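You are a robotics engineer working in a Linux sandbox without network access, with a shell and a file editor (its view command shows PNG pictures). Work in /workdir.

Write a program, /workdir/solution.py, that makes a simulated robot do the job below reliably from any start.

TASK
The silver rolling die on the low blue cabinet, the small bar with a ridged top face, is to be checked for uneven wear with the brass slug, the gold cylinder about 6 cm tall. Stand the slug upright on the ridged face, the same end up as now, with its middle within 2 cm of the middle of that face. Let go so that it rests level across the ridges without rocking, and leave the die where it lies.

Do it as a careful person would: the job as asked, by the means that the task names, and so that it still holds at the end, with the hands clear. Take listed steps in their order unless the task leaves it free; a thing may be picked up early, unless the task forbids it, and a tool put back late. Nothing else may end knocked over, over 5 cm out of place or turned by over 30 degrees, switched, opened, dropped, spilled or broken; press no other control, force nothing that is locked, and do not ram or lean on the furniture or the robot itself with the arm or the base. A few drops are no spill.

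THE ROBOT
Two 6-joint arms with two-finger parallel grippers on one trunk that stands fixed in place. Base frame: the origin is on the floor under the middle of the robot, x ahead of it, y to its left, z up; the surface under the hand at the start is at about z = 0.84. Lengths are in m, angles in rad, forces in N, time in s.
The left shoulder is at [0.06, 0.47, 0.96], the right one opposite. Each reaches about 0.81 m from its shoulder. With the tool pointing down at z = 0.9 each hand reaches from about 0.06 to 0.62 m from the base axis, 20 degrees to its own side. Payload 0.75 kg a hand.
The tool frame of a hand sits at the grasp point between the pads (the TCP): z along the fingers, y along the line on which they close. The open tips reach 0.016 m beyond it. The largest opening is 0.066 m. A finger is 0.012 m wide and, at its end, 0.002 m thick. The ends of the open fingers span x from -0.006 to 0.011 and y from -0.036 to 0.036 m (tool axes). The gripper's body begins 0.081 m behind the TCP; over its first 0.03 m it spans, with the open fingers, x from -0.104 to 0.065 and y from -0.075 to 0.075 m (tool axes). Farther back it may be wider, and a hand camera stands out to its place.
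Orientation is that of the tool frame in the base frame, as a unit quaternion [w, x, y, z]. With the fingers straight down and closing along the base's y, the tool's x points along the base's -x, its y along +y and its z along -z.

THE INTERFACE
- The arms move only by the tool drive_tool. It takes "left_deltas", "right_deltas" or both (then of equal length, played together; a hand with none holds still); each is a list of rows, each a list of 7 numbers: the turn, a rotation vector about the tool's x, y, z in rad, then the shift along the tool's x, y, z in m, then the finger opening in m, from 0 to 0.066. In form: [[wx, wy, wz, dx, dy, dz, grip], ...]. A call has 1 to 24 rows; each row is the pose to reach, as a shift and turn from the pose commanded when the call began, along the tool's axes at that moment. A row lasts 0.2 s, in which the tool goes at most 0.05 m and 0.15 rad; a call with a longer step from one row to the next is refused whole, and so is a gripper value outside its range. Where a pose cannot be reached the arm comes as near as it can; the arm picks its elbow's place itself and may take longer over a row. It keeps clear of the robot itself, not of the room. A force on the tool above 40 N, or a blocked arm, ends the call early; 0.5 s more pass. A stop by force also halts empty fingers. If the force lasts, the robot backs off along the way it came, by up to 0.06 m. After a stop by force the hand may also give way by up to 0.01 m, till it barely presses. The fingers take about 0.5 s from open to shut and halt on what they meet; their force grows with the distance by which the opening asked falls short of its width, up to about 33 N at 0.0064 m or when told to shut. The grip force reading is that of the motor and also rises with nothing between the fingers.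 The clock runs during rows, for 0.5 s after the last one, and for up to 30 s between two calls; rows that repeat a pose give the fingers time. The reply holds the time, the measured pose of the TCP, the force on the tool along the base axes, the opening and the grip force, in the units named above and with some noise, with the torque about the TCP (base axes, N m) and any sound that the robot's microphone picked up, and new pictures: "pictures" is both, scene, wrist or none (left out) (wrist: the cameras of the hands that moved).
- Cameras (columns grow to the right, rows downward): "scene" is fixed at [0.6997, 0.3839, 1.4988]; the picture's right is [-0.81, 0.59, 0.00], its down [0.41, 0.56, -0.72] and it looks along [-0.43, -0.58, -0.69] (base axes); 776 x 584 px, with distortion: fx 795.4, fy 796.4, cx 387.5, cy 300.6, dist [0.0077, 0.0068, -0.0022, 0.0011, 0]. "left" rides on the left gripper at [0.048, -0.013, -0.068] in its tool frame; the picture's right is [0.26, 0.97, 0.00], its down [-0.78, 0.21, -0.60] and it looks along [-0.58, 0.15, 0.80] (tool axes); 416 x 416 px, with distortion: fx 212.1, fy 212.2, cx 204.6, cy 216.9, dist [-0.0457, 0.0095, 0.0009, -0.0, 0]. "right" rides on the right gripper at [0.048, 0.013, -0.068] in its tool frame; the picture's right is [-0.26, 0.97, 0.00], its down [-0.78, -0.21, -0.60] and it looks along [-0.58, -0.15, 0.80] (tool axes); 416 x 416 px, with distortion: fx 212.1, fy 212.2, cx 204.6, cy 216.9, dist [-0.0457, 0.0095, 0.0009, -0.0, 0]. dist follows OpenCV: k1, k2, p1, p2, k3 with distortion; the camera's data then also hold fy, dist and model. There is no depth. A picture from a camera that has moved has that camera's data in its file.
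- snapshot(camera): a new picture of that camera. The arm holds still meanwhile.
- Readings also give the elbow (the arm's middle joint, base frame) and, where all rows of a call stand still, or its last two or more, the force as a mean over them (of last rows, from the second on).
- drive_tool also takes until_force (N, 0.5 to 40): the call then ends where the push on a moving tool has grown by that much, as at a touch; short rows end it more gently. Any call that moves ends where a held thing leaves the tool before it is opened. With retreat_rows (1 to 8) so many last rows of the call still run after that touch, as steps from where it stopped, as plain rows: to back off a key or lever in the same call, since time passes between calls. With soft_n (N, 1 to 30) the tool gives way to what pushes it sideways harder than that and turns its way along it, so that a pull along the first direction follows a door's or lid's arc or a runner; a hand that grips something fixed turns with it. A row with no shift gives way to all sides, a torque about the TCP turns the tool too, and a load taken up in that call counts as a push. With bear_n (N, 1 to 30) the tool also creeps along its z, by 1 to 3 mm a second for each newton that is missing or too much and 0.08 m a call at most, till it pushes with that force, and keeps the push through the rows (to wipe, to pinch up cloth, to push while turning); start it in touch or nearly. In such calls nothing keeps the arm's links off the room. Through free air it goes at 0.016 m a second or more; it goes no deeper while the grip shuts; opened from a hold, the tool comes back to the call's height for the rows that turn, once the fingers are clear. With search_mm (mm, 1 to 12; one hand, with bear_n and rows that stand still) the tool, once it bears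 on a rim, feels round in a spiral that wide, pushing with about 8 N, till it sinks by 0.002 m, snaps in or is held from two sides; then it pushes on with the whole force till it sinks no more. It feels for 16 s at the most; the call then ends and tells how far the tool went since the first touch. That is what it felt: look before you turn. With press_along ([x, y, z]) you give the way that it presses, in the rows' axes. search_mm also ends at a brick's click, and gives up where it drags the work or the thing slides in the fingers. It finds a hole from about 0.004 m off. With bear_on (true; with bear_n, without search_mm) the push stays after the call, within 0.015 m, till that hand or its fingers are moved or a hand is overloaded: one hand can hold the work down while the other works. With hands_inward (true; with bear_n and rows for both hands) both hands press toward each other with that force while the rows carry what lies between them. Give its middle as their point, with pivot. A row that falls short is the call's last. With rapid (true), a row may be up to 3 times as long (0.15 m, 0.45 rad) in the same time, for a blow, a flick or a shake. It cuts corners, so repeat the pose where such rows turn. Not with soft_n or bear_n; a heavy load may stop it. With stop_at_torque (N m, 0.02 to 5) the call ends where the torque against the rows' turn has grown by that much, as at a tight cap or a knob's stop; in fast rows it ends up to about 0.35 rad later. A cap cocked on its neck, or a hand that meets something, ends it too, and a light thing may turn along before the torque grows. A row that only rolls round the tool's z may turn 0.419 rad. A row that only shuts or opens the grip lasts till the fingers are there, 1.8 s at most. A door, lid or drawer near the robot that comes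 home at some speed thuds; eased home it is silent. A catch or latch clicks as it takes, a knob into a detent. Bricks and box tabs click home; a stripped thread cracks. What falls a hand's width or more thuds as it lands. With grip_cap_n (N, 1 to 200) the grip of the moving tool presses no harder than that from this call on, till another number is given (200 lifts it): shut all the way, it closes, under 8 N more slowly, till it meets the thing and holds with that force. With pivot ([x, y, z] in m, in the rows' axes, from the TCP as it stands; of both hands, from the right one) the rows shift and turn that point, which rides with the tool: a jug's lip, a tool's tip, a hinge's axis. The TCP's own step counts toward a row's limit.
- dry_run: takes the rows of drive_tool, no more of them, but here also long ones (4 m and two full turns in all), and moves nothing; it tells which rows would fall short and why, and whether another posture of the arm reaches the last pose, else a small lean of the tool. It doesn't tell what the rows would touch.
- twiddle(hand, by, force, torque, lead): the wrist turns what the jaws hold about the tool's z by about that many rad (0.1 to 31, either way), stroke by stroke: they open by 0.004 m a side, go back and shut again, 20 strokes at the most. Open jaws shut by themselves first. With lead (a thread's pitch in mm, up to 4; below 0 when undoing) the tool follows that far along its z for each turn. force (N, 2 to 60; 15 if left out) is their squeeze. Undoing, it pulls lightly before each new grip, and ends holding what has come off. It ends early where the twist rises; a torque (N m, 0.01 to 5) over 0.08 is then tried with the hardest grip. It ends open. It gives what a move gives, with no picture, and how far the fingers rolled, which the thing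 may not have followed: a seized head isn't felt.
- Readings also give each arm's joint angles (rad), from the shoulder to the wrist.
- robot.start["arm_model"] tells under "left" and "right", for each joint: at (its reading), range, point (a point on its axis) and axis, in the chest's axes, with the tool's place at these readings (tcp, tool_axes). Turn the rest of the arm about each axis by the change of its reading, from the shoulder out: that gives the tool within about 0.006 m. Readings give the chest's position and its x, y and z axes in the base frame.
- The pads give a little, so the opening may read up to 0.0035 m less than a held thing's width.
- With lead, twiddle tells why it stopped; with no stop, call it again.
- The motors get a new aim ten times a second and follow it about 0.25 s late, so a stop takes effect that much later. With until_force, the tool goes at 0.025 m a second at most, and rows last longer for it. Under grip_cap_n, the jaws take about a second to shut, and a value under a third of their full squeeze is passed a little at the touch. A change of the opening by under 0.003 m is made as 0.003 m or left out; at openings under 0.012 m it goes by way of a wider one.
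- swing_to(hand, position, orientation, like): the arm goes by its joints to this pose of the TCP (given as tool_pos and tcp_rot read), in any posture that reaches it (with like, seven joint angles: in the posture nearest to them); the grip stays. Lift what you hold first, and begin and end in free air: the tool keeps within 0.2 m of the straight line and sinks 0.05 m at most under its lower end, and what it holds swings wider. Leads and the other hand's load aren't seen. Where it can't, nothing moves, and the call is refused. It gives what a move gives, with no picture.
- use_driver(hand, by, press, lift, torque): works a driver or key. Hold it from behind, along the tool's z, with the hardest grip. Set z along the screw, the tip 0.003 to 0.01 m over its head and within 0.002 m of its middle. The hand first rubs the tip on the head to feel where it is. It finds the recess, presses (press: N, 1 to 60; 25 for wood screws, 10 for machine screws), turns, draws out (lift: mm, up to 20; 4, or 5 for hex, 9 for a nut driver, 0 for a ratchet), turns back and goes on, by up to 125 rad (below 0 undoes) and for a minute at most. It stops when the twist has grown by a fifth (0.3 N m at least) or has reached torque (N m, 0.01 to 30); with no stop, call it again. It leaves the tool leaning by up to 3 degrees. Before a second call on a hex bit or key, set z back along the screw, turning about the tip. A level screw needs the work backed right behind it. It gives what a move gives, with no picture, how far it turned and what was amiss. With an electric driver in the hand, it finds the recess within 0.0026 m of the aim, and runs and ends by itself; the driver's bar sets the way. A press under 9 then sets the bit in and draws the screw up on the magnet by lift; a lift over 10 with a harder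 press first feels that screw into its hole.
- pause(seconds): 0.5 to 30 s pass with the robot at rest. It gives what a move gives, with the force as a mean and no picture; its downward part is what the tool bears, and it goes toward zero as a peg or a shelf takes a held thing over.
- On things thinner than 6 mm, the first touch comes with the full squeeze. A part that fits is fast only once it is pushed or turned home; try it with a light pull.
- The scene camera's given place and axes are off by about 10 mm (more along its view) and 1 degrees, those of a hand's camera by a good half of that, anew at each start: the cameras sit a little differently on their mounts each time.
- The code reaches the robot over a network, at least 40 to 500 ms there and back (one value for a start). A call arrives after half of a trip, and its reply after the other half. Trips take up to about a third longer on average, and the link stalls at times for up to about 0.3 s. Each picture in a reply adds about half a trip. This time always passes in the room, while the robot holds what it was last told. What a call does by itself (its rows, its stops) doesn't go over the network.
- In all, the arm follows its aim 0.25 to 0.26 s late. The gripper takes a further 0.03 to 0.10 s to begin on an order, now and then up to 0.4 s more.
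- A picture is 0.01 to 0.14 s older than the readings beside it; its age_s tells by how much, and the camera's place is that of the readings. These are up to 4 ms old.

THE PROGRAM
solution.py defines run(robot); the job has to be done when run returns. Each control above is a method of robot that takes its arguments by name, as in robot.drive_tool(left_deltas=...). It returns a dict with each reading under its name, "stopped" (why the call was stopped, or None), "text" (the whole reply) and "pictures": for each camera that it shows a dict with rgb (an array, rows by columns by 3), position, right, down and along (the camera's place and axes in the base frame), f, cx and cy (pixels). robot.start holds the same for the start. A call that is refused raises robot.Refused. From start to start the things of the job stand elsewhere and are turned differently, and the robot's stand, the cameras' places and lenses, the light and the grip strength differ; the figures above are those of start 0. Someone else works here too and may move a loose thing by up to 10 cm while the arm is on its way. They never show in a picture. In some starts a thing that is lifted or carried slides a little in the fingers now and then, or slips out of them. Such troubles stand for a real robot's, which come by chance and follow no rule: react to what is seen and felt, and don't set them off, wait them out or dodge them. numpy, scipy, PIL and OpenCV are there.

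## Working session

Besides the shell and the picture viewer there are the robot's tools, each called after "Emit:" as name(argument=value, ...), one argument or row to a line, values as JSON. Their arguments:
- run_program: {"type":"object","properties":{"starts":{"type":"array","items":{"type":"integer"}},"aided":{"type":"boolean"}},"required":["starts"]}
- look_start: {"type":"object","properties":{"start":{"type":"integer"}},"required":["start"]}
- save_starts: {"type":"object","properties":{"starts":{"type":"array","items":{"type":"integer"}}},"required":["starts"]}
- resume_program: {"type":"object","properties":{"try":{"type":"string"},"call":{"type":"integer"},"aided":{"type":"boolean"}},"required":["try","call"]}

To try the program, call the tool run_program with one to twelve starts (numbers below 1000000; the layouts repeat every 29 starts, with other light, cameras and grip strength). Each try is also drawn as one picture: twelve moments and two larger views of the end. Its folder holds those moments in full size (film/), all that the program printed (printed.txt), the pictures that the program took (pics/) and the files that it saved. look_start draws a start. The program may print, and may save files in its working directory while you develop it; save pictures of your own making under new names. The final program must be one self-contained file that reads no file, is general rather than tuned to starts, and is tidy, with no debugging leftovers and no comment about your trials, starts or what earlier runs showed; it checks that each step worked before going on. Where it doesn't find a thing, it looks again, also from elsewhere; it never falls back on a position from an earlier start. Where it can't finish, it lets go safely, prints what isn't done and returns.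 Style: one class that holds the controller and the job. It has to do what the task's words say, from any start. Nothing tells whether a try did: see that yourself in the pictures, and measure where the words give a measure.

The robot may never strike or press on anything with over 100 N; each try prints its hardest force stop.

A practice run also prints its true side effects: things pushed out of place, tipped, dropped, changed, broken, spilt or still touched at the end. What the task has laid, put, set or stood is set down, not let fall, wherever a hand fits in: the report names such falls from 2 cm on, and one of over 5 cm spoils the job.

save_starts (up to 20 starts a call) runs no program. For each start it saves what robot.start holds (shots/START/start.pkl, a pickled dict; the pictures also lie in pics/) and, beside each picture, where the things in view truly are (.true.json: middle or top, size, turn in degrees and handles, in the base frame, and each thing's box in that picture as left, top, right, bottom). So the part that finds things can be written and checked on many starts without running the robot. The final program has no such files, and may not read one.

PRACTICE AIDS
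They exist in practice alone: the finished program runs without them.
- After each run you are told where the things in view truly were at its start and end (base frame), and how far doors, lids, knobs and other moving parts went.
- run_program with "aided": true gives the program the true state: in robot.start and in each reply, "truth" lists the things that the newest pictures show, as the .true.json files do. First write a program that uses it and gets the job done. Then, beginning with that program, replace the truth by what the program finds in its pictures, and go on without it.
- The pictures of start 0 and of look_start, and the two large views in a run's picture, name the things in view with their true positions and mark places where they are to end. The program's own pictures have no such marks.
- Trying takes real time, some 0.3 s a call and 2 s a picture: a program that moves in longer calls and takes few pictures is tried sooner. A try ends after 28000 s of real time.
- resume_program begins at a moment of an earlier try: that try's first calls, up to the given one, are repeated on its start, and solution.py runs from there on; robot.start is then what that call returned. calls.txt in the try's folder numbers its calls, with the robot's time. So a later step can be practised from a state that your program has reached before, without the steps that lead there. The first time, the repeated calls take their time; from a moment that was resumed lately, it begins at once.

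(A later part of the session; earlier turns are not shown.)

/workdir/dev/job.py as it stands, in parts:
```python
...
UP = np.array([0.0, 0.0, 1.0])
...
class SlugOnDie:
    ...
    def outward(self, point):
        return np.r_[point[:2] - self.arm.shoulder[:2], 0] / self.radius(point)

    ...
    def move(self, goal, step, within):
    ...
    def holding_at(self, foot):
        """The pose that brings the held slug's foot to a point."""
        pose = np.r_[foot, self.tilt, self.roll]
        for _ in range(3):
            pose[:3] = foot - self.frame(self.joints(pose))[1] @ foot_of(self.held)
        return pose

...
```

```bash
cd /workdir; ls; wc -l dev/job.py; cat dev/job.py
```

```text
dev
pics
runs
shots
solution.py
start0
740 dev/job.py
"""Stand the brass slug on the middle of the rolling die's ridged face.

Things are found by fitting the outlines of their shapes to the pictures. The
scene camera gives their rough places. The hand camera guides the grasp and the
setting down: it sees slug and die from the fingers, so that the error of the
arm's readings drops out.
"""
import itertools
from types import SimpleNamespace

import cv2
import numpy as np
from scipy import ndimage
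from scipy.spatial.transform import Rotation

UP = np.array([0.0, 0.0, 1.0])
TABLE = 0.84
SLUG_RADIUS, SLUG_HEIGHT, SLUG_CHAMFER = 0.015, 0.06, 0.002
DIE_SIZE = np.array([0.10, 0.04, 0.022])
PLATE_SIZE = np.array([0.11, 0.06, 0.014])

RING = np.array([[np.cos(a), np.sin(a), 0] for a in np.radians(np.arange(0, 360, 10))])
CUBE = np.array(list(itertools.product((-0.5, 0.5), repeat=3)))
SHAPES = {
    'slug': np.vstack([RING * (SLUG_RADIUS - inset) + end * UP * (SLUG_HEIGHT / 2 - SLUG_CHAMFER + inset)
                       for end in (-1, 1) for inset in (0, SLUG_CHAMFER)]),
    'die': CUBE * DIE_SIZE,
    'plate': CUBE * PLATE_SIZE,
}
FACE = np.moveaxis(np.mgrid[-0.042:0.042:42j, -0.016:0.016:41j, 0:1][..., 0], 0, -1)
CELL = 0.004
GRID = np.moveaxis(np.mgrid[0.16:0.92:CELL, -0.56:0.4:CELL, 0:1][..., 0], 0, -1)
GOOD_FIT = 0.45

OPEN = 0.066
WORK_TILT = np.radians(35)
LIFT_RADIUS = 0.66    # from the shoulder; the slug is drawn in to here before it is lifted
CARRY_RADIUS = 0.70   # the farthest that an arm bears the slug
CARRY_HEIGHT = 0.04   # of the slug's foot over the cabinet
TOLERANCE = 0.013     # between the middles of slug and die
ATTEMPTS = 8


def turn(axis, angle):
    return Rotation.from_euler(axis, angle).as_matrix()


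def apart(a, b):
    """Level distance between points."""
    return np.linalg.norm(a[..., :2] - b[..., :2], axis=-1)


def thing_at(kind, centre, axes):
    return SimpleNamespace(kind=kind, centre=centre, axes=axes, score=0.0)


def foot_of(slug):
    return slug.centre - slug.axes[:, 2] * SLUG_HEIGHT / 2


def face_of(die):
    return die.centre + die.axes[:, 2] * DIE_SIZE[2] / 2


def clearance(points, blocks):
    """Level distance from each point to the nearest block, up to 0.1 m."""
    gaps = [np.full(points.shape[:-1], 0.1)]
    for block in blocks:
        beyond = np.abs((points - block.centre) @ block.axes) - SHAPES[block.kind].max(axis=0)
        gaps.append(np.linalg.norm(beyond[..., :2].clip(0), axis=-1))
    return np.min(gaps, axis=0)


def view_of(picture):
    """Camera model and colour maps.

    Warmth is high on brass, nil on steel and low on blue paint. Gloss is the light without fine grooves.
    """
    logs = np.log(cv2.GaussianBlur(picture['rgb'].astype(np.float32), (0, 0), 0.8) + 6)
    light = logs.mean(axis=2)
    warmth = (logs[..., 0] + logs[..., 1]) / 2 - logs[..., 2]
    neutral = np.abs(warmth) < 0.2
    warmth -= np.median(warmth[neutral & (light <= np.median(light[neutral]))])
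    behind_slug = np.where(ndimage.maximum_filter(warmth, 5) > 0.4, np.nan, 0).astype(np.float32)
    return SimpleNamespace(
        origin=np.array(picture['position']),
        axes=np.array([picture['right'], picture['down'], picture['along']]),
        focal=np.array([picture['f'], picture.get('fy', picture['f'])]),
        centre=np.array([picture['cx'], picture['cy']]),
        dist=picture.get('dist', np.zeros(5)),
        warmth=warmth,
        gold=np.clip(warmth / 0.5, -0.2, 1),
        grey=np.clip(1 + warmth / 0.4, 0, 1.1) + behind_slug,
        light=light + behind_slug,
        gloss=ndimage.grey_closing(light, 7) + behind_slug)


def project(view, points):
    local = (points - view.origin) @ view.axes.T
    flat = local[..., :2] / np.maximum(local[..., 2:], 0.005)
    k1, k2, p1, p2, k3 = view.dist
    near, skew = np.clip(flat, -1.5, 1.5), np.array([p2, p1])
    r2 = (near ** 2).sum(axis=-1, keepdims=True)
    bent = flat * (1 + r2 * (k1 + r2 * (k2 + r2 * k3))) + 2 * near * (near @ skew)[..., None] + r2 * skew
    return bent * view.focal + view.centre


def sample(image, pixels):
    """Values at these pixels, NaN outside the picture."""
    places = np.clip(pixels, -9, 9999).astype(np.float32).reshape(len(pixels), -1, 2)
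    return cv2.remap(image, places, None, cv2.INTER_LINEAR, borderValue=np.nan).reshape(pixels.shape[:-1])


def on_level(view, point, height):
    """Where the line of sight through a point meets that height."""
    return view.origin + (point - view.origin) * (height - view.origin[2]) / (point[2] - view.origin[2])


def rim(view, corners, count):
    """Points along the outline of a convex body, and their outward normals in the picture."""
    pixels = project(view, corners)
    hull = cv2.convexHull(pixels.astype(np.float32), returnPoints=False)[:, 0]
    hull = np.r_[hull, hull[0]]
    way = np.r_[0, np.cumsum(np.linalg.norm(np.diff(corners[hull], axis=0), axis=1))]
    place = np.interp((np.arange(count) + 0.5) / count * way[-1], way, np.arange(len(hull)))
    side, share = place.astype(int), place[:, None] % 1
    points = corners[hull[side]] * (1 - share) + corners[hull[side + 1]] * share
    normals = np.diff(pixels[hull], axis=0)[side, ::-1] * [1, -1]
    return points, normals / (np.linalg.norm(normals, axis=1, keepdims=True) + 1e-9)


def rims(view, thing):
    """The slug's rim; for a block, that of its top face and that of the whole."""
    corners = thing.centre + SHAPES[thing.kind] @ thing.axes.T
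    if thing.kind == 'slug':
        return [rim(view, corners, 90)]
    return [rim(view, corners[1::2], 60), rim(view, corners, 60)]


def contrast(view, kind, inside, outside):
    if kind == 'slug':
        return sample(view.gold, inside) - sample(view.gold, outside)
    shine = (sample(view.gloss, inside) - sample(view.gloss, outside)).clip(0, 0.5)
    return sample(view.grey, inside) - sample(view.grey, outside) + 0.8 * shine


def rate(view, thing):
    """Up to 1, by how well the picture bears out a thing's outline and colour.

    A block's sides mirror the blue top, so that its top face counts the most.
    """
    def sharpness(points, normals, least):
        pixels = project(view, points)
        step = np.clip(contrast(view, thing.kind, pixels - 2 * normals, pixels + 2 * normals) / 0.3, least, 1)
        return np.nansum(step) / np.where(np.isnan(step), 0.3, 1).sum()

    outlines = rims(view, thing)
    points = outlines[0][0]
    inside = np.linspace(points, points.mean(axis=0), 11)[1:-2]
    colour = sample(view.gold if thing.kind == 'slug' else view.grey, project(view, inside))
    if np.isnan(colour).all():
        return 0.0
    edges = sharpness(*outlines[0], least=-1) * (0.6 + 0.4 * sharpness(*outlines[-1], least=0))
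    return edges * np.nanmean(np.clip(colour / 0.5, 0, 1))


def fit(view, guess, leeway):
    """Draw a guessed thing onto the edges within about leeway (m), near its height and lean."""
    thing = thing_at(guess.kind, guess.centre, guess.axes)
    lean_play = 0.07 if guess.kind == 'slug' else 0.02
    for reach in np.geomspace(leeway * view.focal[0] / np.linalg.norm(guess.centre - view.origin), 1.2, 11):
        points, normals = map(np.vstack, zip(*rims(view, thing)))
        pixels = project(view, points)
        steps = np.linspace(-2.5, 2.5, 21) * reach
        across = pixels[:, None] + steps[:, None] * normals[:, None]
        half = max(1.0, reach / 4) * normals[:, None]
        edge = np.nan_to_num(contrast(view, thing.kind, across - half, across + half)).clip(0) ** 3
        edge = edge * np.exp(-0.5 * (steps / reach) ** 2)
        offset = edge @ steps / (edge.sum(axis=1) + 1e-12)
        weight = edge.max(axis=1) / (edge.max(axis=1) + 0.15 ** 3)
        weight *= 0.3 / (1 + (reach / 3) ** 2) / (1 + (offset / reach) ** 2)
        shifted = project(view, points[:, None] + 1e-4 * np.eye(3)) - pixels[:, None]
        slope = (shifted * normals[:, None]).sum(axis=2) / 1e-4
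        jacobian = np.c_[slope, np.cross(points - thing.centre, slope)]
        axis = thing.axes[:, 2]
        prior = np.diag([1e3, 1e3, 0.012 ** -2, 1, 1, 1])
        prior[3:, 3:] += (np.eye(3) - np.outer(axis, axis)) / lean_play ** 2
        back = np.r_[0, 0, guess.centre[2] - thing.centre[2], np.cross(axis, guess.axes[:, 2])]
        change = np.linalg.solve(jacobian.T @ (weight[:, None] * jacobian) + prior,
                                 jacobian.T @ (weight * offset) + prior @ back)
        thing.centre = thing.centre + change[:3]
        thing.axes = Rotation.from_rotvec(change[3:]).as_matrix() @ thing.axes
    thing.score = rate(view, thing) * np.exp(-0.5 * ((thing.centre[2] - guess.centre[2]) / 0.05) ** 2)
    return thing


def track(view, guess):
    return max((fit(view, guess, leeway) for leeway in (0.003, 0.006, 0.011)), key=lambda thing: thing.score)


def upright(thing):
    return turn('z', np.arctan2(thing.axes[1, 0], thing.axes[0, 0]))


def ridged(view, die):
    """Whether fine stripes run along the top face. From afar or from the side they may not show."""
    pixels = project(view, face_of(die) + FACE @ die.axes.T)
    if apart(pixels[:, 0], pixels[:, -1]).mean() < 22:
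        return False
    light = sample(view.light, pixels)
    ripple = (2 * light[:, 2:-2] - light[:, :-4] - light[:, 4:]).reshape(7, 6, -1).mean(axis=1)
    return np.mean(np.abs(ripple) > 0.05) > max(0.1, np.isfinite(ripple).mean() / 2)


def cabinet_top(view):
    """The cells of GRID within the largest stretch of blue."""
    blue = ndimage.binary_opening(sample(view.warmth, project(view, GRID + TABLE * UP)) < -0.15, iterations=2)
    labels, count = ndimage.label(ndimage.binary_dilation(blue, iterations=5))
    top = np.zeros(blue.shape, np.uint8)
    if count:
        largest = blue & (labels == np.argmax(np.bincount(labels[blue])))
        cv2.fillConvexPoly(top, cv2.convexHull(cv2.findNonZero(largest.astype(np.uint8))), 1)
    return ndimage.binary_dilation(top, iterations=3)


def guesses(view, kind, floor, region):
    """Likely places in a region of GRID, where slices through the picture match the footprint."""
    shape = SHAPES[kind]
    height = np.ptp(shape[:, 2])
    mask = np.clip(view.gold * 1.5 if kind == 'slug' else (view.grey - 0.4) * 2, 0, 1)
    slices = [sample(mask, project(view, GRID + UP * (floor + height * share))) for share in (0.1, 0.5, 0.9)]
    footprint = np.nan_to_num((np.fmin.reduce(slices) + slices[2]) / 2, nan=0.3)
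    yaws = np.radians([0] if kind == 'slug' else np.arange(0, 180, 10))
    matches = []
    for yaw in yaws:
        inside = np.zeros((43, 43), np.uint8)
        corners = (shape @ turn('z', yaw).T)[:, 1::-1] / CELL + 21
        cv2.fillConvexPoly(inside, cv2.convexHull(np.round(corners * 16).astype(np.int32)), 1, shift=4)
        border = cv2.dilate(inside, np.ones((7, 7), np.uint8)) - inside
        matches.append(cv2.filter2D(footprint, -1, inside / inside.sum() - border / border.sum()))
    best, which = np.max(matches, axis=0), np.argmax(matches, axis=0)
    peaks = np.argwhere((best == ndimage.maximum_filter(best, 9)) & (best > 0.1) & region)
    peaks = sorted(map(tuple, peaks), key=lambda peak: -best[peak])[:7]
    return [thing_at(kind, GRID[peak] + UP * (floor + height / 2), turn('z', yaws[which[peak]])) for peak in peaks]


def search(view, kind, floor, region, expected=None):
    """Things of a kind, the best first. What shows no ridges and fits a plate better is not the die."""
    found = []
    for guess in guesses(view, kind, floor, region) + ([expected] if expected else []):
        thing = track(view, guess)
        rival = GOOD_FIT
        if kind == 'die' and ridged(view, thing):
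            thing.score += 0.25
        elif kind == 'die':
            plate = thing_at('plate', on_level(view, thing.centre, guess.centre[2] - 0.004), upright(thing))
            rival = max(rival, track(view, plate).score)
        if thing.score > rival:
            astray = apart(thing.centre, expected.centre) if expected else 0.0
            found.append((thing.score - rival / 4 - 2.5 * astray, thing))
    return [thing for _, thing in sorted(found, key=lambda entry: -entry[0])]


class SlugOnDie:
    """Arm controller and job.

    A pose is [x, y, z, tilt, roll]: the tool stays in the upright plane through its shoulder,
    tilted outward from straight down. A step that fails raises RuntimeError, or LookupError
    where a thing is not seen.
    """

    def __init__(self, robot):
        self.robot = robot
        self.troubles = RuntimeError, LookupError, robot.Refused
        self.reply = self.start = robot.start
        chest, axes = np.array(self.reply['chest position']), np.array(self.reply['chest axes'])
        self.arms = []
        for name, model in self.start['arm_model'].items():
            points = chest + np.array([*model['point'][1::2][:3], model['tcp']]) @ axes
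            self.arm = SimpleNamespace(name=name, shoulder=points[0], grip=OPEN,
                                       links=np.linalg.norm(np.diff(points, axis=0), axis=1),
                                       sag=np.array([0, 0.008, 0, 0, 0]))
            self.arm.command = self.tool()
            self.arms.append(self.arm)
        self.tilt = self.roll = 0.0
        self.slug = self.die = None
        self.held = None       # the slug in the tool's frame
        self.taken_from = None
        self.plumb = UP        # the standing slug's axis, as the arm's readings have it
        self.middle = None     # of the cabinet's top
        self.plates = []       # the other things that lie on the cabinet
        self.mistaken = []     # what the scene camera showed and a hand camera did not

    # The arm

    def tool(self):
        w, x, y, z = self.reply[self.arm.name + '_tcp_rot']
        return np.array(self.reply[self.arm.name + '_tool_pos']), Rotation.from_quat([x, y, z, w]).as_matrix()

    def radius(self, point):
        return apart(point, self.arm.shoulder)

    def outward(self, point):
        return np.r_[point[:2] - self.arm.shoulder[:2], 0] / self.radius(point)

    def pose_of(self, place, axes):
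        out = self.outward(place)
        axes = turn('z', -np.arctan2(out[1], out[0])) @ axes
        tilt = np.arctan2(axes[0, 2], -axes[2, 2])
        axes = turn('y', tilt - np.pi) @ axes
        return np.r_[place, tilt, np.arctan2(axes[1, 0], axes[0, 0])]

    def pose(self):
        return self.pose_of(*self.tool())

    def joints(self, pose):
        """Waist, shoulder, elbow, wrist and roll for a pose."""
        upper, fore, hand = self.arm.links
        span, tilt = pose[:3] - self.arm.shoulder, pose[3]
        out, up = np.hypot(*span[:2]) - hand * np.sin(tilt), span[2] + hand * np.cos(tilt)
        bend = np.arccos(np.clip((out ** 2 + up ** 2 - upper ** 2 - fore ** 2) / (2 * upper * fore), -1, 0.99))
        lift = np.arctan2(up, out) + np.arctan2(fore * np.sin(bend), upper + fore * np.cos(bend))
        return np.array([np.arctan2(span[1], span[0]), lift, bend, lift - bend - tilt + np.pi / 2, pose[4]])
< truncated lines 332-438 >
...y([ahead, np.sign(self.arm.shoulder[1]) * aside, 1.1, 0.35, 0]), 0.04, 0.03)
                yield self.look(), False
            self.park([self.arm])

    def survey(self):
        """Find slug, die and plates roughly."""
        found, self.plates = {}, []
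        for view, from_scene in self.overviews():
            top = cabinet_top(view)
            for kind in SHAPES:
                things = search(view, kind, TABLE, top)
                for thing in things:
                    thing.centre = on_level(view, thing.centre, TABLE + SHAPES[kind][:, 2].max())
                    thing.axes = upright(thing)
                things = [thing for thing in things if not from_scene or not any(
                    other.kind == kind and apart(other.centre, thing.centre) < 0.01 for other in self.mistaken)]
                if kind == 'plate':
                    self.plates += [thing for thing in things if thing.score > 0.65]
                elif things:
                    found.setdefault(kind, things[0])
            if len(found) == 2:
                self.slug, self.die, self.middle = found['slug'], found['die'], GRID[top].mean(axis=0)
                return
        raise LookupError('not found: ' + ' and '.join(kind for kind in ('slug', 'die') if kind not in found))

    def refind(self, view, thing):
        """The thing in a hand camera's view, where it was or up to 0.15 m from there."""
        floor = thing.centre[2] - SHAPES[thing.kind][:, 2].max()
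        guess = thing_at(thing.kind, thing.centre, upright(thing))
        found = search(view, thing.kind, floor, apart(GRID, thing.centre) < 0.15, guess)
        if not found:
            raise LookupError(f'the {self.arm.name} hand camera does not show the {thing.kind}')
        return found[0]

    def look_at(self, point):
        """The hand camera's view of a place, from close above."""
        self.choose_tilt([point - 0.11 * self.outward(point)])
        self.move(self.short_of(np.r_[point[:2], TABLE], 0.11, 0.15), 0.035, 0.02)
        return self.look()

    def inspect(self, thing):
        """Go and see where a roughly known thing is."""
        for _ in range(3):
            view = self.look_at(thing.centre)
            try:
                before, thing = thing, self.refind(view, thing)
            except LookupError:
                self.mistaken.append(thing)
                raise
            if apart(before.centre, thing.centre) < 0.05:
                break
        return view, thing

    def look_closer(self, at_die):
        """Correct the rough places with the hand camera."""
        if at_die:
            self.die = self.inspect(self.die)[1]
        rough = self.slug
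        view, self.slug = self.inspect(rough)
        if apart(rough.centre, self.slug.centre) < 0.07:
            for block in self.plates + ([] if at_die else [self.die]):
                block.centre = block.centre + self.slug.centre - rough.centre
        self.plates += search(view, 'plate', foot_of(self.slug)[2], apart(GRID, self.slug.centre) < 0.15)

    def watch_slug(self):
        """Look how the slug sits in the fingers."""
        view = self.look()
        place, axes = self.tool()
        expected = [thing_at('slug', place + axes @ self.held.centre - drop * UP, axes @ self.held.axes)
                    for drop in (0, 0.012)]
        self.slug = max((track(view, guess) for guess in expected), key=lambda slug: slug.score)
        if self.slug.score < GOOD_FIT:
            raise RuntimeError('the slug is not seen between the fingers')
        self.held = thing_at('slug', (self.slug.centre - place) @ axes, axes.T @ self.slug.axes)
        return view

    # The job

    def free_spot(self):
        """A clear place on the cabinet within easy reach of both arms."""
        reach = np.max([apart(GRID, arm.shoulder) for arm in self.arms], axis=0)
        room = np.minimum(clearance(GRID, [self.die, *self.plates]), 0.06)
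        merit = room - 3 * (reach - LIFT_RADIUS + 0.02).clip(0) - 0.1 * apart(GRID, self.middle)
        return GRID[np.unravel_index(np.argmax(merit), merit.shape)]

    def stretch(self, arm):
        """How far out the job takes an arm. A slug that stands far out can be drawn in."""
        return max(apart(self.slug.centre, arm.shoulder) - 0.035, apart(self.die.centre, arm.shoulder))

    def choose_arm(self):
        """Choose the hand that takes the slug; False if it can only pass it over to the other one."""
        taker, placer = (min(self.arms, key=lambda arm: apart(thing.centre, arm.shoulder))
                         for thing in (self.slug, self.die))
        self.arm, direct = min(self.arms, key=self.stretch), True
        if self.stretch(self.arm) > CARRY_RADIUS:
            self.arm = placer if apart(self.slug.centre, placer.shoulder) < CARRY_RADIUS + 0.035 else taker
            direct = self.arm is placer
        self.park([arm for arm in self.arms if arm is not self.arm])
        return direct

    def least_tilt(self, point, bend):
        """The steepest hand that leaves the elbow bent this much over a point."""
        tilts = np.radians(np.arange(17, 59))
        return next((tilt for tilt in tilts if self.joints(np.r_[point[:2], TABLE + 0.08, tilt, 0])[2] > bend),
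                    tilts[-1])

    def choose_tilt(self, places):
        self.tilt, self.roll = max(WORK_TILT, *(self.least_tilt(place, 0.85) for place in places)), 0.0

    def align(self, axis, wanted):
        """The tilt and roll that turn an axis, riding with the tool, onto the wanted one."""
        pose, spin = self.pose(), np.cross(axis, wanted)
        out = self.outward(pose)
        return pose[3] - spin @ np.cross(UP, out), pose[4] + spin @ out / np.sin(pose[3])

    def straighten(self, normal, spot):
        """Choose tilt and roll so that the held slug will stand square on a surface; False if it does."""
        if self.slug.axes[:, 2] @ normal > np.cos(np.radians(4.5)):
            return False
        self.tilt, self.roll = np.clip(self.align(self.slug.axes[:, 2], normal),
                                       [self.least_tilt(spot, 0.62), -0.6], [1.15, 0.6])
        return True

    def grasp_point(self):
        """Above the slug's middle, and high enough for the gripper's body to clear the die."""
        height = max(0.039, 0.034 + 0.065 * np.sin(self.tilt) - 0.081 * np.cos(self.tilt))
        return foot_of(self.slug) + self.slug.axes[:, 2] * height

    def grasp(self):
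        """Shut the fingers on the slug. They shut too far where it lies behind the pads: then take it less deep."""
        for back, least in ((-0.002, 0.025), (0.003, 0.024), (0.008, 0.021)):
            for _ in range(3):
                self.move(self.short_of(self.grasp_point(), back, 0), 0.008, 0.004)
                self.slug = track(self.look(), self.slug)
                if self.slug.score < GOOD_FIT:
                    raise LookupError('the slug is not between the fingers')
                if np.linalg.norm(self.short_of(self.grasp_point(), back, 0)[:3] - self.pose()[:3]) < 0.005:
                    break
            width = self.set_grip(0.0)
            if least < width < 2 * SLUG_RADIUS + 0.004:
                return
            self.set_grip(OPEN)
        raise RuntimeError(f'the fingers shut to {width * 1e3:.0f} mm, which is not the slug')

    def pick(self, destination):
        self.choose_tilt([self.slug.centre, destination])
        for _ in range(3):
            self.move(self.short_of(self.grasp_point(), 0.045, 0.04), 0.02, 0.008)
            before, self.slug = self.slug, self.refind(self.look(), self.slug)
            if apart(before.centre, self.slug.centre) < 0.02:
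                break
        if self.slug.score < 0.7 or self.slug.centre[2] < TABLE + 0.003:
            raise RuntimeError('the slug does not stand upright')
        self.roll = np.clip(self.align(UP, self.slug.axes[:, 2])[1], -0.2, 0.2)
        self.grasp()
        place, axes = self.tool()
        self.held = thing_at('slug', (self.slug.centre - place) @ axes * [1, 0, 1], axes.T @ self.slug.axes)
        self.arm.sag = self.arm.sag + self.load_sag()
        self.taken_from, self.plumb = foot_of(self.slug), self.slug.axes[:, 2]
        self.watch_slug()

    def holding_at(self, foot):
        """The pose that brings the held slug's foot to a point."""
        pose = np.r_[foot, self.tilt, self.roll]
        for _ in range(3):
            pose[:3] = foot - self.frame(self.joints(pose))[1] @ foot_of(self.held)
        return pose

    def draw_in(self):
        """Slide the slug to where the arm can lift it, clear of other things and of the cabinet's raised edge."""
        def merit(way):
            toward_edge = (way[-1, 1] - foot[1]) * np.sign(foot[1] - self.middle[1])
            room = clearance(way, [self.die, *self.plates]).min()
            return min(room, 0.035, 0.025 - toward_edge) - 0.1 * apart(way[-1], foot)

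        foot = foot_of(self.slug)
        excess = self.radius(foot) - LIFT_RADIUS
        if excess < 0.005 or clearance(foot, [self.die]) < 0.005:
            return
        ways = [np.linspace(foot, foot - turn('z', angle) @ self.outward(foot) * excess / np.cos(angle), 12)[2:]
                for angle in np.radians(np.arange(-50, 51, 5))]
        self.glide(self.holding_at(max(ways, key=merit)[-1]), 0.005)
        self.watch_slug()
        self.taken_from = np.r_[foot_of(self.slug)[:2], self.taken_from[2]]

    def lift(self):
        self.draw_in()
        rise = CARRY_HEIGHT - (DIE_SIZE[2] if clearance(self.taken_from, [self.die]) < 0.005 else 0)
        self.move(self.holding_at(self.taken_from + rise * UP), 0.012, 0.005)
        self.watch_slug()
        if foot_of(self.slug)[2] < self.taken_from[2] + rise - 0.025:
            raise RuntimeError('the slug did not come up with the hand')

    def carry(self, foot):
        """Take the slug's foot to a point, rising first."""
        pose, goal = self.pose(), self.holding_at(foot)
        if pose[2] < goal[2] - 0.02:
            self.move(np.r_[pose[:2], goal[2], pose[3:]], 0.012, 0.005)
        self.move(goal, 0.016, 0.005)

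    def centre_over_die(self):
        """Bring the slug upright over the middle of the face, seeing both in one picture."""
        back = 0.025
        for count in range(8):
            face, gap = face_of(self.die), CARRY_HEIGHT - DIE_SIZE[2] if back else 0.01
            if self.joints(self.holding_at(face))[2] < 0.55:
                raise RuntimeError(f'the die lies beyond the reach of the {self.arm.name} arm')
            self.carry(face - back * self.outward(face) + gap * UP)
            try:
                self.die = self.refind(self.watch_slug(), self.die)
            except LookupError:
                if back > 0.1:
                    raise
                back = 0.12
                continue
            leaning = self.straighten(self.die.axes[:, 2], face)
            if not back and not leaning and apart(foot_of(self.slug), face_of(self.die)) < 0.003 + 0.001 * count:
                return
            back = 0 if back < 0.1 and apart(face, face_of(self.die)) < 0.03 else 0.025
        if apart(foot_of(self.slug), face_of(self.die)) > TOLERANCE:
            raise RuntimeError('the slug could not be brought over the middle of the die')

    def set_down(self, spot):
        """Lower the slug till the hand stops following."""
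        self.move(self.holding_at(spot + 0.006 * UP), 0.006, 0.004)
        sag, goal = self.arm.sag, self.holding_at(spot - 0.01 * UP)
        for _ in range(5):
            self.glide(goal, 0.003)
            self.arm.sag = sag
            if self.pose()[2] - goal[2] > 0.006:
                break
            goal[2] -= 0.007

    def let_go(self):
        """Ease the arm so that it does not jolt, open, and draw back clear of the slug."""
        if self.held:
            self.unload()
            self.drive([self.frame(self.joints(self.pose()) + self.arm.sag)])
        if self.arm.grip != OPEN and self.set_grip(OPEN) < OPEN - 0.01:
            self.set_grip(OPEN)
        pose = self.pose()
        if pose[2] < TABLE + 0.13:
            way = np.r_[UP - self.outward(pose), 0, 0]
            self.move(pose + 0.05 * way, 0.01, 0.02)
            self.move(pose + 0.11 * way, 0.025, 0.02)

    def check(self, view, tolerance):
        """Make sure that the slug stands on the middle of the die; gives its distance from there."""
        self.slug, self.die = self.refind(view, self.slug), self.refind(view, self.die)
        foot, face = foot_of(self.slug), face_of(self.die)
        if abs(foot[2] - face[2]) > 0.016 or self.slug.axes[:, 2] @ self.die.axes[:, 2] < np.cos(np.radians(15)):
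            raise RuntimeError('the slug does not stand on the die')
        offset = apart(on_level(view, foot, face[2]), face)
        if offset > tolerance:
            raise RuntimeError(f'the slug stands {offset * 1e3:.0f} mm off the middle')
        return offset

    def put_on_table(self, spot):
        self.carry(spot + CARRY_HEIGHT * UP)
        self.watch_slug()
        self.straighten(self.plumb, spot)
        self.set_down(spot)
        self.let_go()

    def attempt(self):
        """One go at the job; False if it only passed the slug over to the other arm's side."""
        self.survey()
        for _ in range(2):
            direct = self.choose_arm()
            self.look_closer(at_die=direct)
            if not direct or self.stretch(self.arm) < CARRY_RADIUS:
                break
        if not direct:
            spot = self.free_spot()
            self.pick(spot)
            self.lift()
            self.put_on_table(np.r_[spot[:2], self.taken_from[2]])
            return False
        self.pick(self.die.centre)
        self.lift()
        self.centre_over_die()
        self.set_down(face_of(self.die))
        self.check(self.watch_slug(), TOLERANCE + 0.005)
        self.let_go()
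        offset = self.check(self.look_at(self.slug.centre), TOLERANCE)
        print(f'Done: the slug stands on the die, {offset * 1e3:.0f} mm from the middle of its face.')
        return True

    def recover(self):
        """Put back what is held, or else set it down where it is, and get the hand clear."""
        for step in (lambda: self.held and self.put_on_table(self.taken_from),
                     lambda: self.held and self.set_down(np.r_[foot_of(self.slug)[:2], self.taken_from[2]]),
                     self.let_go):
            try:
                step()
            except self.troubles as trouble:
                print(f'While letting go: {trouble}.')

    def run(self):
        for _ in range(ATTEMPTS):
            try:
                if self.attempt():
                    return
            except self.troubles as trouble:
                print(f'Starting over: {trouble}.')
                self.recover()
        print('Not done: the slug does not stand on the middle of the die.')


def run(robot):
    SlugOnDie(robot).run()
```

```bash
cd /workdir; sed -n 328,442p dev/job.py; cat dev/build.sh; cat dev/faults.py; cat dev/logwrap.py; cat dev/t39.py
```

```text
        place = self.arm.shoulder + waist @ [self.arm.links @ np.cos(slopes), 0, self.arm.links @ np.sin(slopes)]
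        return place, waist @ turn('y', np.pi / 2 - slopes[2]) @ turn('z', joints[4])

    def lead(self):
        """How far the command is ahead of each joint."""
        return self.joints(self.pose_of(*self.arm.command)) - self.joints(self.pose())

    def drive(self, frames, pictures='none'):
        """Command the tool through these frames."""
        origin, basis = self.arm.command
        rows = [np.zeros(6)]
        for place, axes in frames:
            row, last = np.r_[Rotation.from_matrix(basis.T @ axes).as_rotvec(), (place - origin) @ basis], rows[-1]
            count = int(1 + max(np.linalg.norm((row - last)[:3]) / 0.13, np.linalg.norm((row - last)[3:]) / 0.045))
            rows += list(np.linspace(last, row, count + 1)[1:])
        rows = rows[1:25]
        deltas = [[*row.tolist(), self.arm.grip] for row in rows]
        self.reply = self.robot.drive_tool(pictures=pictures, **{self.arm.name + '_deltas': deltas})
        if self.reply['stopped']:
            self.arm.command = self.tool()
        else:
            self.arm.command = origin + basis @ rows[-1][3:], basis @ Rotation.from_rotvec(rows[-1][:3]).as_matrix()
        if self.held and self.reply[self.arm.name + '_width'] < SLUG_RADIUS:
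            self.unload()
            raise RuntimeError('the slug slipped out of the fingers')

    def glide(self, goal, step, retries=2):
        """Go straight to a pose, leading each joint by its friction and its sag.

        Where the wrist is straight a row may fall short and end the call: then go on from there.
        """
        start, lead = self.pose(), self.lead()
        first = joints = self.joints(start)
        way = goal - start
        count = int(np.clip(np.ceil(max(np.linalg.norm(way[:3]) / step, np.linalg.norm(way[3:]) / 0.09)), 1, 20))
        frames = []
        for pose in np.linspace(start, goal, count + 1)[1:]:
            change = self.joints(pose) - joints
            joints = joints + change
            friction = np.array([3.5, 4 + 26 * self.radius(pose) + 5 * bool(self.held), 8.5, 5.5, 4]) * 1e-3
            lead += np.clip(np.abs(change) / 0.002, 0, 1) * (self.arm.sag + np.sign(change) * friction - lead)
            frames.append(self.frame(joints + lead))
        self.drive(frames)
        if 'out of reach' in self.reply['text']:
            self.arm.command = self.frame(self.joints(self.pose()) + lead)
            if retries:
                self.glide(goal, step, retries - 1)
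        elif not self.reply['stopped']:
            lead = self.lead()
            slid = (np.sign(change) * (self.joints(self.pose()) - first) > 0.004) & (np.abs(change) > 0.002)
            sag = np.where(slid, lead - np.sign(change) * friction,
                           np.clip(self.arm.sag, lead - friction, lead + friction))
            self.arm.sag = np.clip(sag, [-0.01, -0.005, -0.02, -0.02, -0.01], [0.01, 0.034, 0.02, 0.02, 0.01])

    def move(self, goal, step, within):
        for _ in range(4):
            self.glide(goal, step)
            miss = np.linalg.norm(self.pose()[:3] - goal[:3])
            if miss < within:
                return
        if miss > within + 0.012:
            raise RuntimeError(f'the {self.arm.name} hand stayed {miss * 1e3:.0f} mm short of its aim')

    def set_grip(self, opening):
        self.arm.grip = opening
        self.drive([self.arm.command] * 4)
        return self.reply[self.arm.name + '_width']

    def load_sag(self):
        """What the slug's weight adds to the joints' sag."""
        return np.array([0, 0.018 * self.radius(self.pose()), 0, 0, 0])

    def unload(self):
        self.held = None
        self.arm.sag = self.arm.sag - self.load_sag()

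    def short_of(self, point, back, up):
        """The working pose that far short of a point and above it."""
        return np.r_[point - back * self.outward(point) + up * UP, self.tilt, self.roll]

    def park(self, arms):
        """Take these hands aside, out of the way and out of the scene camera's view."""
        working = self.arm
        for self.arm in arms:
            if abs(self.pose()[1]) < 0.4:
                self.move(np.r_[self.arm.shoulder + [0.25, 0, 0.14], 0, 0], 0.04, 0.03)
        self.arm = working

    # Looking

    def look(self, camera='wrist'):
        self.drive([self.arm.command], camera)
        return view_of(self.reply['pictures'][self.arm.name if camera == 'wrist' else camera])

    def overviews(self):
        """Views of the whole cabinet top, and whether they are the scene camera's."""
        if self.reply is self.start:
            yield view_of(self.reply['pictures']['scene']), True
        self.park(self.arms)
        yield self.look('scene'), True
        for self.arm in self.arms:
            for ahead, aside in ((0.3, 0.2), (0.42, 0.3)):
                self.move(np.array([ahead, np.sign(self.arm.shoulder[1]) * aside, 1.1, 0.35, 0]), 0.04, 0.03)
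                yield self.look(), False
            self.park([self.arm])

    def survey(self):
        """Find slug, die and plates roughly."""
        found, self.plates = {}, []
        for view, from_scene in self.overviews():
            top = cabinet_top(view)
            for kind in SHAPES:
                things = search(view, kind, TABLE, top)
                for thing in things:
                    thing.centre = on_level(view, thing.centre, TABLE + SHAPES[kind][:, 2].max())
#!/bin/bash
cd /workdir
if [ -n "$1" ]; then (cat dev/job.py dev/logwrap.py; echo "FAULTS = $1"; echo "CAP = ${2:-3}"; cat dev/faults.py) > solution.py; else cat dev/job.py dev/logwrap.py > solution.py; fi
python -c "import solution"

# ---- injected faults (development only) ----
_state = {}
def _dir(self):
    rng = np.random.default_rng(int(self.start['left_tool_pos'][0] * 1e4) + int(self.start['left_contact_force'][1] * 10) + 50)
    a = rng.uniform(0, 2 * np.pi); return np.array([np.cos(a), np.sin(a), 0])
def _fault(self):
    x = [t for t in self.start['truth'] if t['name'] == 'brass slug'][0]['centre'][0]
    return FAULTS.get(round(x * 1000), '')
def _hook(name, fn):
    f = getattr(SlugOnDie, name)
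    def g(self, *a): return fn(self, lambda: f(self, *a), *a)
    setattr(SlugOnDie, name, g)
def _once(self, k):
    if k in _fault(self) and (id(self), k) not in _state:
        _state[id(self), k] = 1; print('FAULT', k, np.round(_dir(self), 1)); return True
def _survey(self, f):
    f()
    if _once(self, 'A'): self.slug.centre = self.slug.centre + 0.1 * _dir(self)
def _inspect(self, f, thing):
    v, t = f()
    if thing.kind == 'die' and _once(self, 'B'): t.centre = t.centre + 0.1 * _dir(self)
    if thing.kind == 'slug' and _once(self, 'a'): t.centre = t.centre + 0.08 * _dir(self)
    return v, t
def _carry(self, f, foot):
    for k in 'CD':
        if _once(self, k):
            real = self.robot
            class P:
                def drive_tool(s, **kw):
                    self.robot = real
                    rows = kw[self.arm.name + '_deltas']; n = len(rows)
                    if k == 'C':
                        for r in rows[n // 3: n // 3 + 2]: r[6] = 0.034
                        return real.drive_tool(**kw)
                    r = real.drive_tool(grip_cap_n=CAP, **kw)
                    real.drive_tool(grip_cap_n=200, **{self.arm.name + '_deltas': [[0] * 7] * 2})
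                    return r
            self.robot = P()
    f()
def _centre(self, f):
    f()
    if _once(self, 'E'): self.die.centre = self.die.centre + 0.025 * self.die.axes[:, 0]; _state['skip'] = 1
    if _once(self, 'F'): self.die.centre = self.die.centre + 0.03 * self.die.axes[:, 1]
def _check(self, f, *a):
    if not _state.pop('skip', 0): return f()
_hook('survey', _survey); _hook('inspect', _inspect); _hook('carry', _carry); _hook('centre_over_die', _centre); _hook('check', _check)


# ---- development wrapper ----
import pickle as _pk, sys as _sys, time as _time
class _Rec:
    def __init__(s, robot):
        s._r = robot; s.Refused = robot.Refused; s.start = robot.start; s.log = []
        s._add('start', {}, robot.start)
    def _add(s, name, kw, r):
        d = dict(r); d['pictures'] = {c: dict(p, rgb=cv2.imencode('.png', np.ascontiguousarray(p['rgb']))[1]) for c, p in (r.get('pictures') or {}).items()}
        f = _sys._getframe(2); st = []; goal = None
        while f is not None:
            if isinstance(f.f_locals.get('self'), SlugOnDie):
                st.append(f.f_code.co_name); job = f.f_locals['self']
                if f.f_code.co_name == 'glide': goal = f.f_locals['goal']
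            f = f.f_back
        tag = '.'.join(x for x in st[::-1] if x not in ('g', 'run', 'attempt', 'drive', 'glide', 'look', 'look_closer'))
        s.log.append(dict(name=name, kw=kw, reply=d, tag=tag, stack=st))
        line = '#%d %.1f %s' % (len(s.log) - 1, r['time_s'], tag)
        if st:
            h = job.arm.name; old = job.reply; job.reply = r; p = job.pose(); job.reply = old
            line += ' %s w%.1f F%.0f' % (h[0], r[h + '_width'] * 1e3, np.linalg.norm(r[h + '_contact_force']))
            if goal is not None: line += ' err %s r%.3f t%.0f/%.0f' % (np.round((p - goal)[:3] * 1e3).astype(int), job.radius(goal), *np.degrees(goal[3:]))
        if d['pictures']:
            line += ' ' + ' '.join('%s %s t%s' % (x['name'][-4:].strip(), np.round(np.array(x['centre']) * 1e3).astype(int), x.get('tilt')) for x in r.get('truth', []) if x['name'] in ('brass slug', 'rolling die'))
        if r.get('stopped'): line += ' STOP ' + r['stopped'][:150]
        print(line)
    def __getattr__(s, name):
        def call(**kw):
            r = getattr(s._r, name)(**kw); s._add(name, kw, r); return r
        return call
def _spy(name):
    f = getattr(SlugOnDie, name)
    def g(self, *a):
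        r = f(self, *a); t = r if name == 'refind' else self.slug
        for t in ([self.slug, self.die] if name == 'survey' else [t]):
            print('     saw', t.kind, np.round(t.centre * 1e3).astype(int), 'lean', np.round(np.degrees(t.axes[:2, 2]), 1), 'yaw %.0f score %.2f' % (np.degrees(np.arctan2(t.axes[1, 0], t.axes[0, 0])), t.score), np.round(self.held.centre * 1e3, 1) if name == 'watch_slug' else '')
        return r
    setattr(SlugOnDie, name, g)
for _n in ('survey', 'refind', 'watch_slug'): _spy(_n)
_run = run
def run(robot):
    old = _sys.stdout; _sys.stdout = open('out.txt', 'w', buffering=1); rec = _Rec(robot)
    try: _run(rec)
    finally:
        _sys.stdout = old; _pk.dump(rec.log, open('log.pkl', 'wb'))
        print(' / '.join(l[:110] for l in open('out.txt').read().strip().split('\n') if l[0] not in '# '))
import pickle,numpy as np,os,sys
R=[]
for run in sorted(os.listdir('runs')):
    if run[:3] not in sys.argv[1].split(','): continue
    L=pickle.load(open(f'runs/{run}/log.pkl','rb')); row={}
    for e in L[1:]:
        T={t['name']:np.array(t['centre']) for t in e['reply'].get('truth',[])}
        k={'centre_over_die.watch_slug':0,'watch_slug':1,'look_at':2}.get(e['tag'])
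        if k is None or 'brass slug' not in T or 'rolling die' not in T: continue
        sh=np.array([0.06,0.47 if 'left_deltas' in e['kw'] else -0.47]); u=T['rolling die'][:2]-sh; r=np.linalg.norm(u); u/=r
        d=(T['brass slug']-T['rolling die'])[:2]; row[k]=[d@u*1e3,(u[0]*d[1]-u[1]*d[0])*1e3*np.sign(-sh[1])]
    if len(row)==3: R.append([r*1e3]+row[0]+row[1]+row[2]); print(run[4:].ljust(12),np.round(R[-1]).astype(int))
print(np.mean(R,0).round(1),np.std(R,0).round(1))
```

```bash
cd /workdir; cp dev/job.py dev/job_v4.py; python - <<'E'
s=open('dev/job.py').read()
old='''        """Lower the slug till the hand stops following."""
        self.move(self.holding_at(spot + 0.006 * UP), 0.006, 0.004)
        sag, goal = self.arm.sag, self.holding_at(spot - 0.01 * UP)
'''
new='''        """Lower the slug till the hand stops following. The soft arm creeps outward as it presses."""
        self.move(self.holding_at(spot + 0.006 * UP), 0.006, 0.004)
        sag, goal = self.arm.sag, self.holding_at(spot - 0.01 * UP - 0.002 * self.outward(spot))
'''
assert old in s
open('dev/job.py','w').write(s.replace(old,new))
E
ls runs | tail -50; grep -h "FAULT" runs/015*/out.txt; for r in runs/015*; do echo $r; grep -v '^#\|^ ' $r/out.txt; done; dev/build.sh "{558:'A',555:'a',419:'B',573:'C',508:'D',536:'E',420:'F'}"
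```

```text
015_start6
015_start7
015_start8
015_start9
016_start120945
016_start264890
016_start399018
016_start418236
016_start50321
016_start582113
016_start655321
016_start731004
016_start7777
016_start847772
016_start903457
016_start976543
017_start105
017_start111
017_start116
017_start120
017_start120945
017_start121
017_start23
017_start7777
018_start118
018_start119
018_start13
018_start149
018_start178
018_start37
018_start582113
018_start7777
019_start117
019_start119
019_start120
019_start3
019_start32
019_start731004
020_start127565
020_start244152
020_start327118
020_start497616
020_start502309
020_start514461
020_start710387
020_start735588
020_start752640
020_start84104
020_start913940
020_start920464
FAULT C [-0.2 -1.   0. ]
FAULT C [-0.7  0.7  0. ]
FAULT D [0.8 0.6 0. ]
FAULT E [-0.1  1.   0. ]
FAULT F [1.  0.1 0. ]
FAULT B [-0. -1.  0.]
FAULT a [-0. -1.  0.]
FAULT A [ 0.9 -0.4  0. ]
FAULT a [1.  0.1 0. ]
FAULT B [0.2 1.  0. ]
FAULT B [-0.7  0.7  0. ]
runs/015_start10
FAULT C [-0.2 -1.   0. ]
Starting over: the slug slipped out of the fingers.
Starting over: the right hand stayed 17 mm short of its aim.
Starting over: the right hand stayed 18 mm short of its aim.
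Starting over: the right hand stayed 17 mm short of its aim.
Starting over: the right hand stayed 16 mm short of its aim.
Starting over: the right hand stayed 17 mm short of its aim.
Starting over: the right hand stayed 17 mm short of its aim.
Starting over: the right hand stayed 17 mm short of its aim.
Not done: the slug does not stand on the middle of the die.
runs/015_start11
FAULT C [-0.7  0.7  0. ]
Starting over: the slug slipped out of the fingers.
Starting over: the right hand camera does not show the slug.
Starting over: the right hand camera does not show the slug.
Starting over: the right hand camera does not show the slug.
Starting over: the right hand camera does not show the slug.
Starting over: the right hand camera does not show the slug.
Starting over: the right hand camera does not show the slug.
Starting over: the right hand camera does not show the slug.
Not done: the slug does not stand on the middle of the die.
runs/015_start12
FAULT D [0.8 0.6 0. ]
Starting over: the slug slipped out of the fingers.
Done: the slug stands on the die, 4 mm from the middle of its face.
runs/015_start13
FAULT E [-0.1  1.   0. ]
Starting over: the slug stands 26 mm off the middle.
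Done: the slug stands on the die, 5 mm from the middle of its face.
runs/015_start14
FAULT F [1.  0.1 0. ]
Starting over: the slug stands 29 mm off the middle.
Done: the slug stands on the die, 3 mm from the middle of its face.
runs/015_start15
FAULT B [-0. -1.  0.]
FAULT a [-0. -1.  0.]
Done: the slug stands on the die, 5 mm from the middle of its face.
runs/015_start6
FAULT A [ 0.9 -0.4  0. ]
Done: the slug stands on the die, 3 mm from the middle of its face.
runs/015_start7
FAULT a [1.  0.1 0. ]
Done: the slug stands on the die, 3 mm from the middle of its face.
runs/015_start8
FAULT B [0.2 1.  0. ]
Done: the slug stands on the die, 4 mm from the middle of its face.
runs/015_start9
FAULT B [-0.7  0.7  0. ]
Done: the slug stands on the die, 4 mm from the middle of its face.
```

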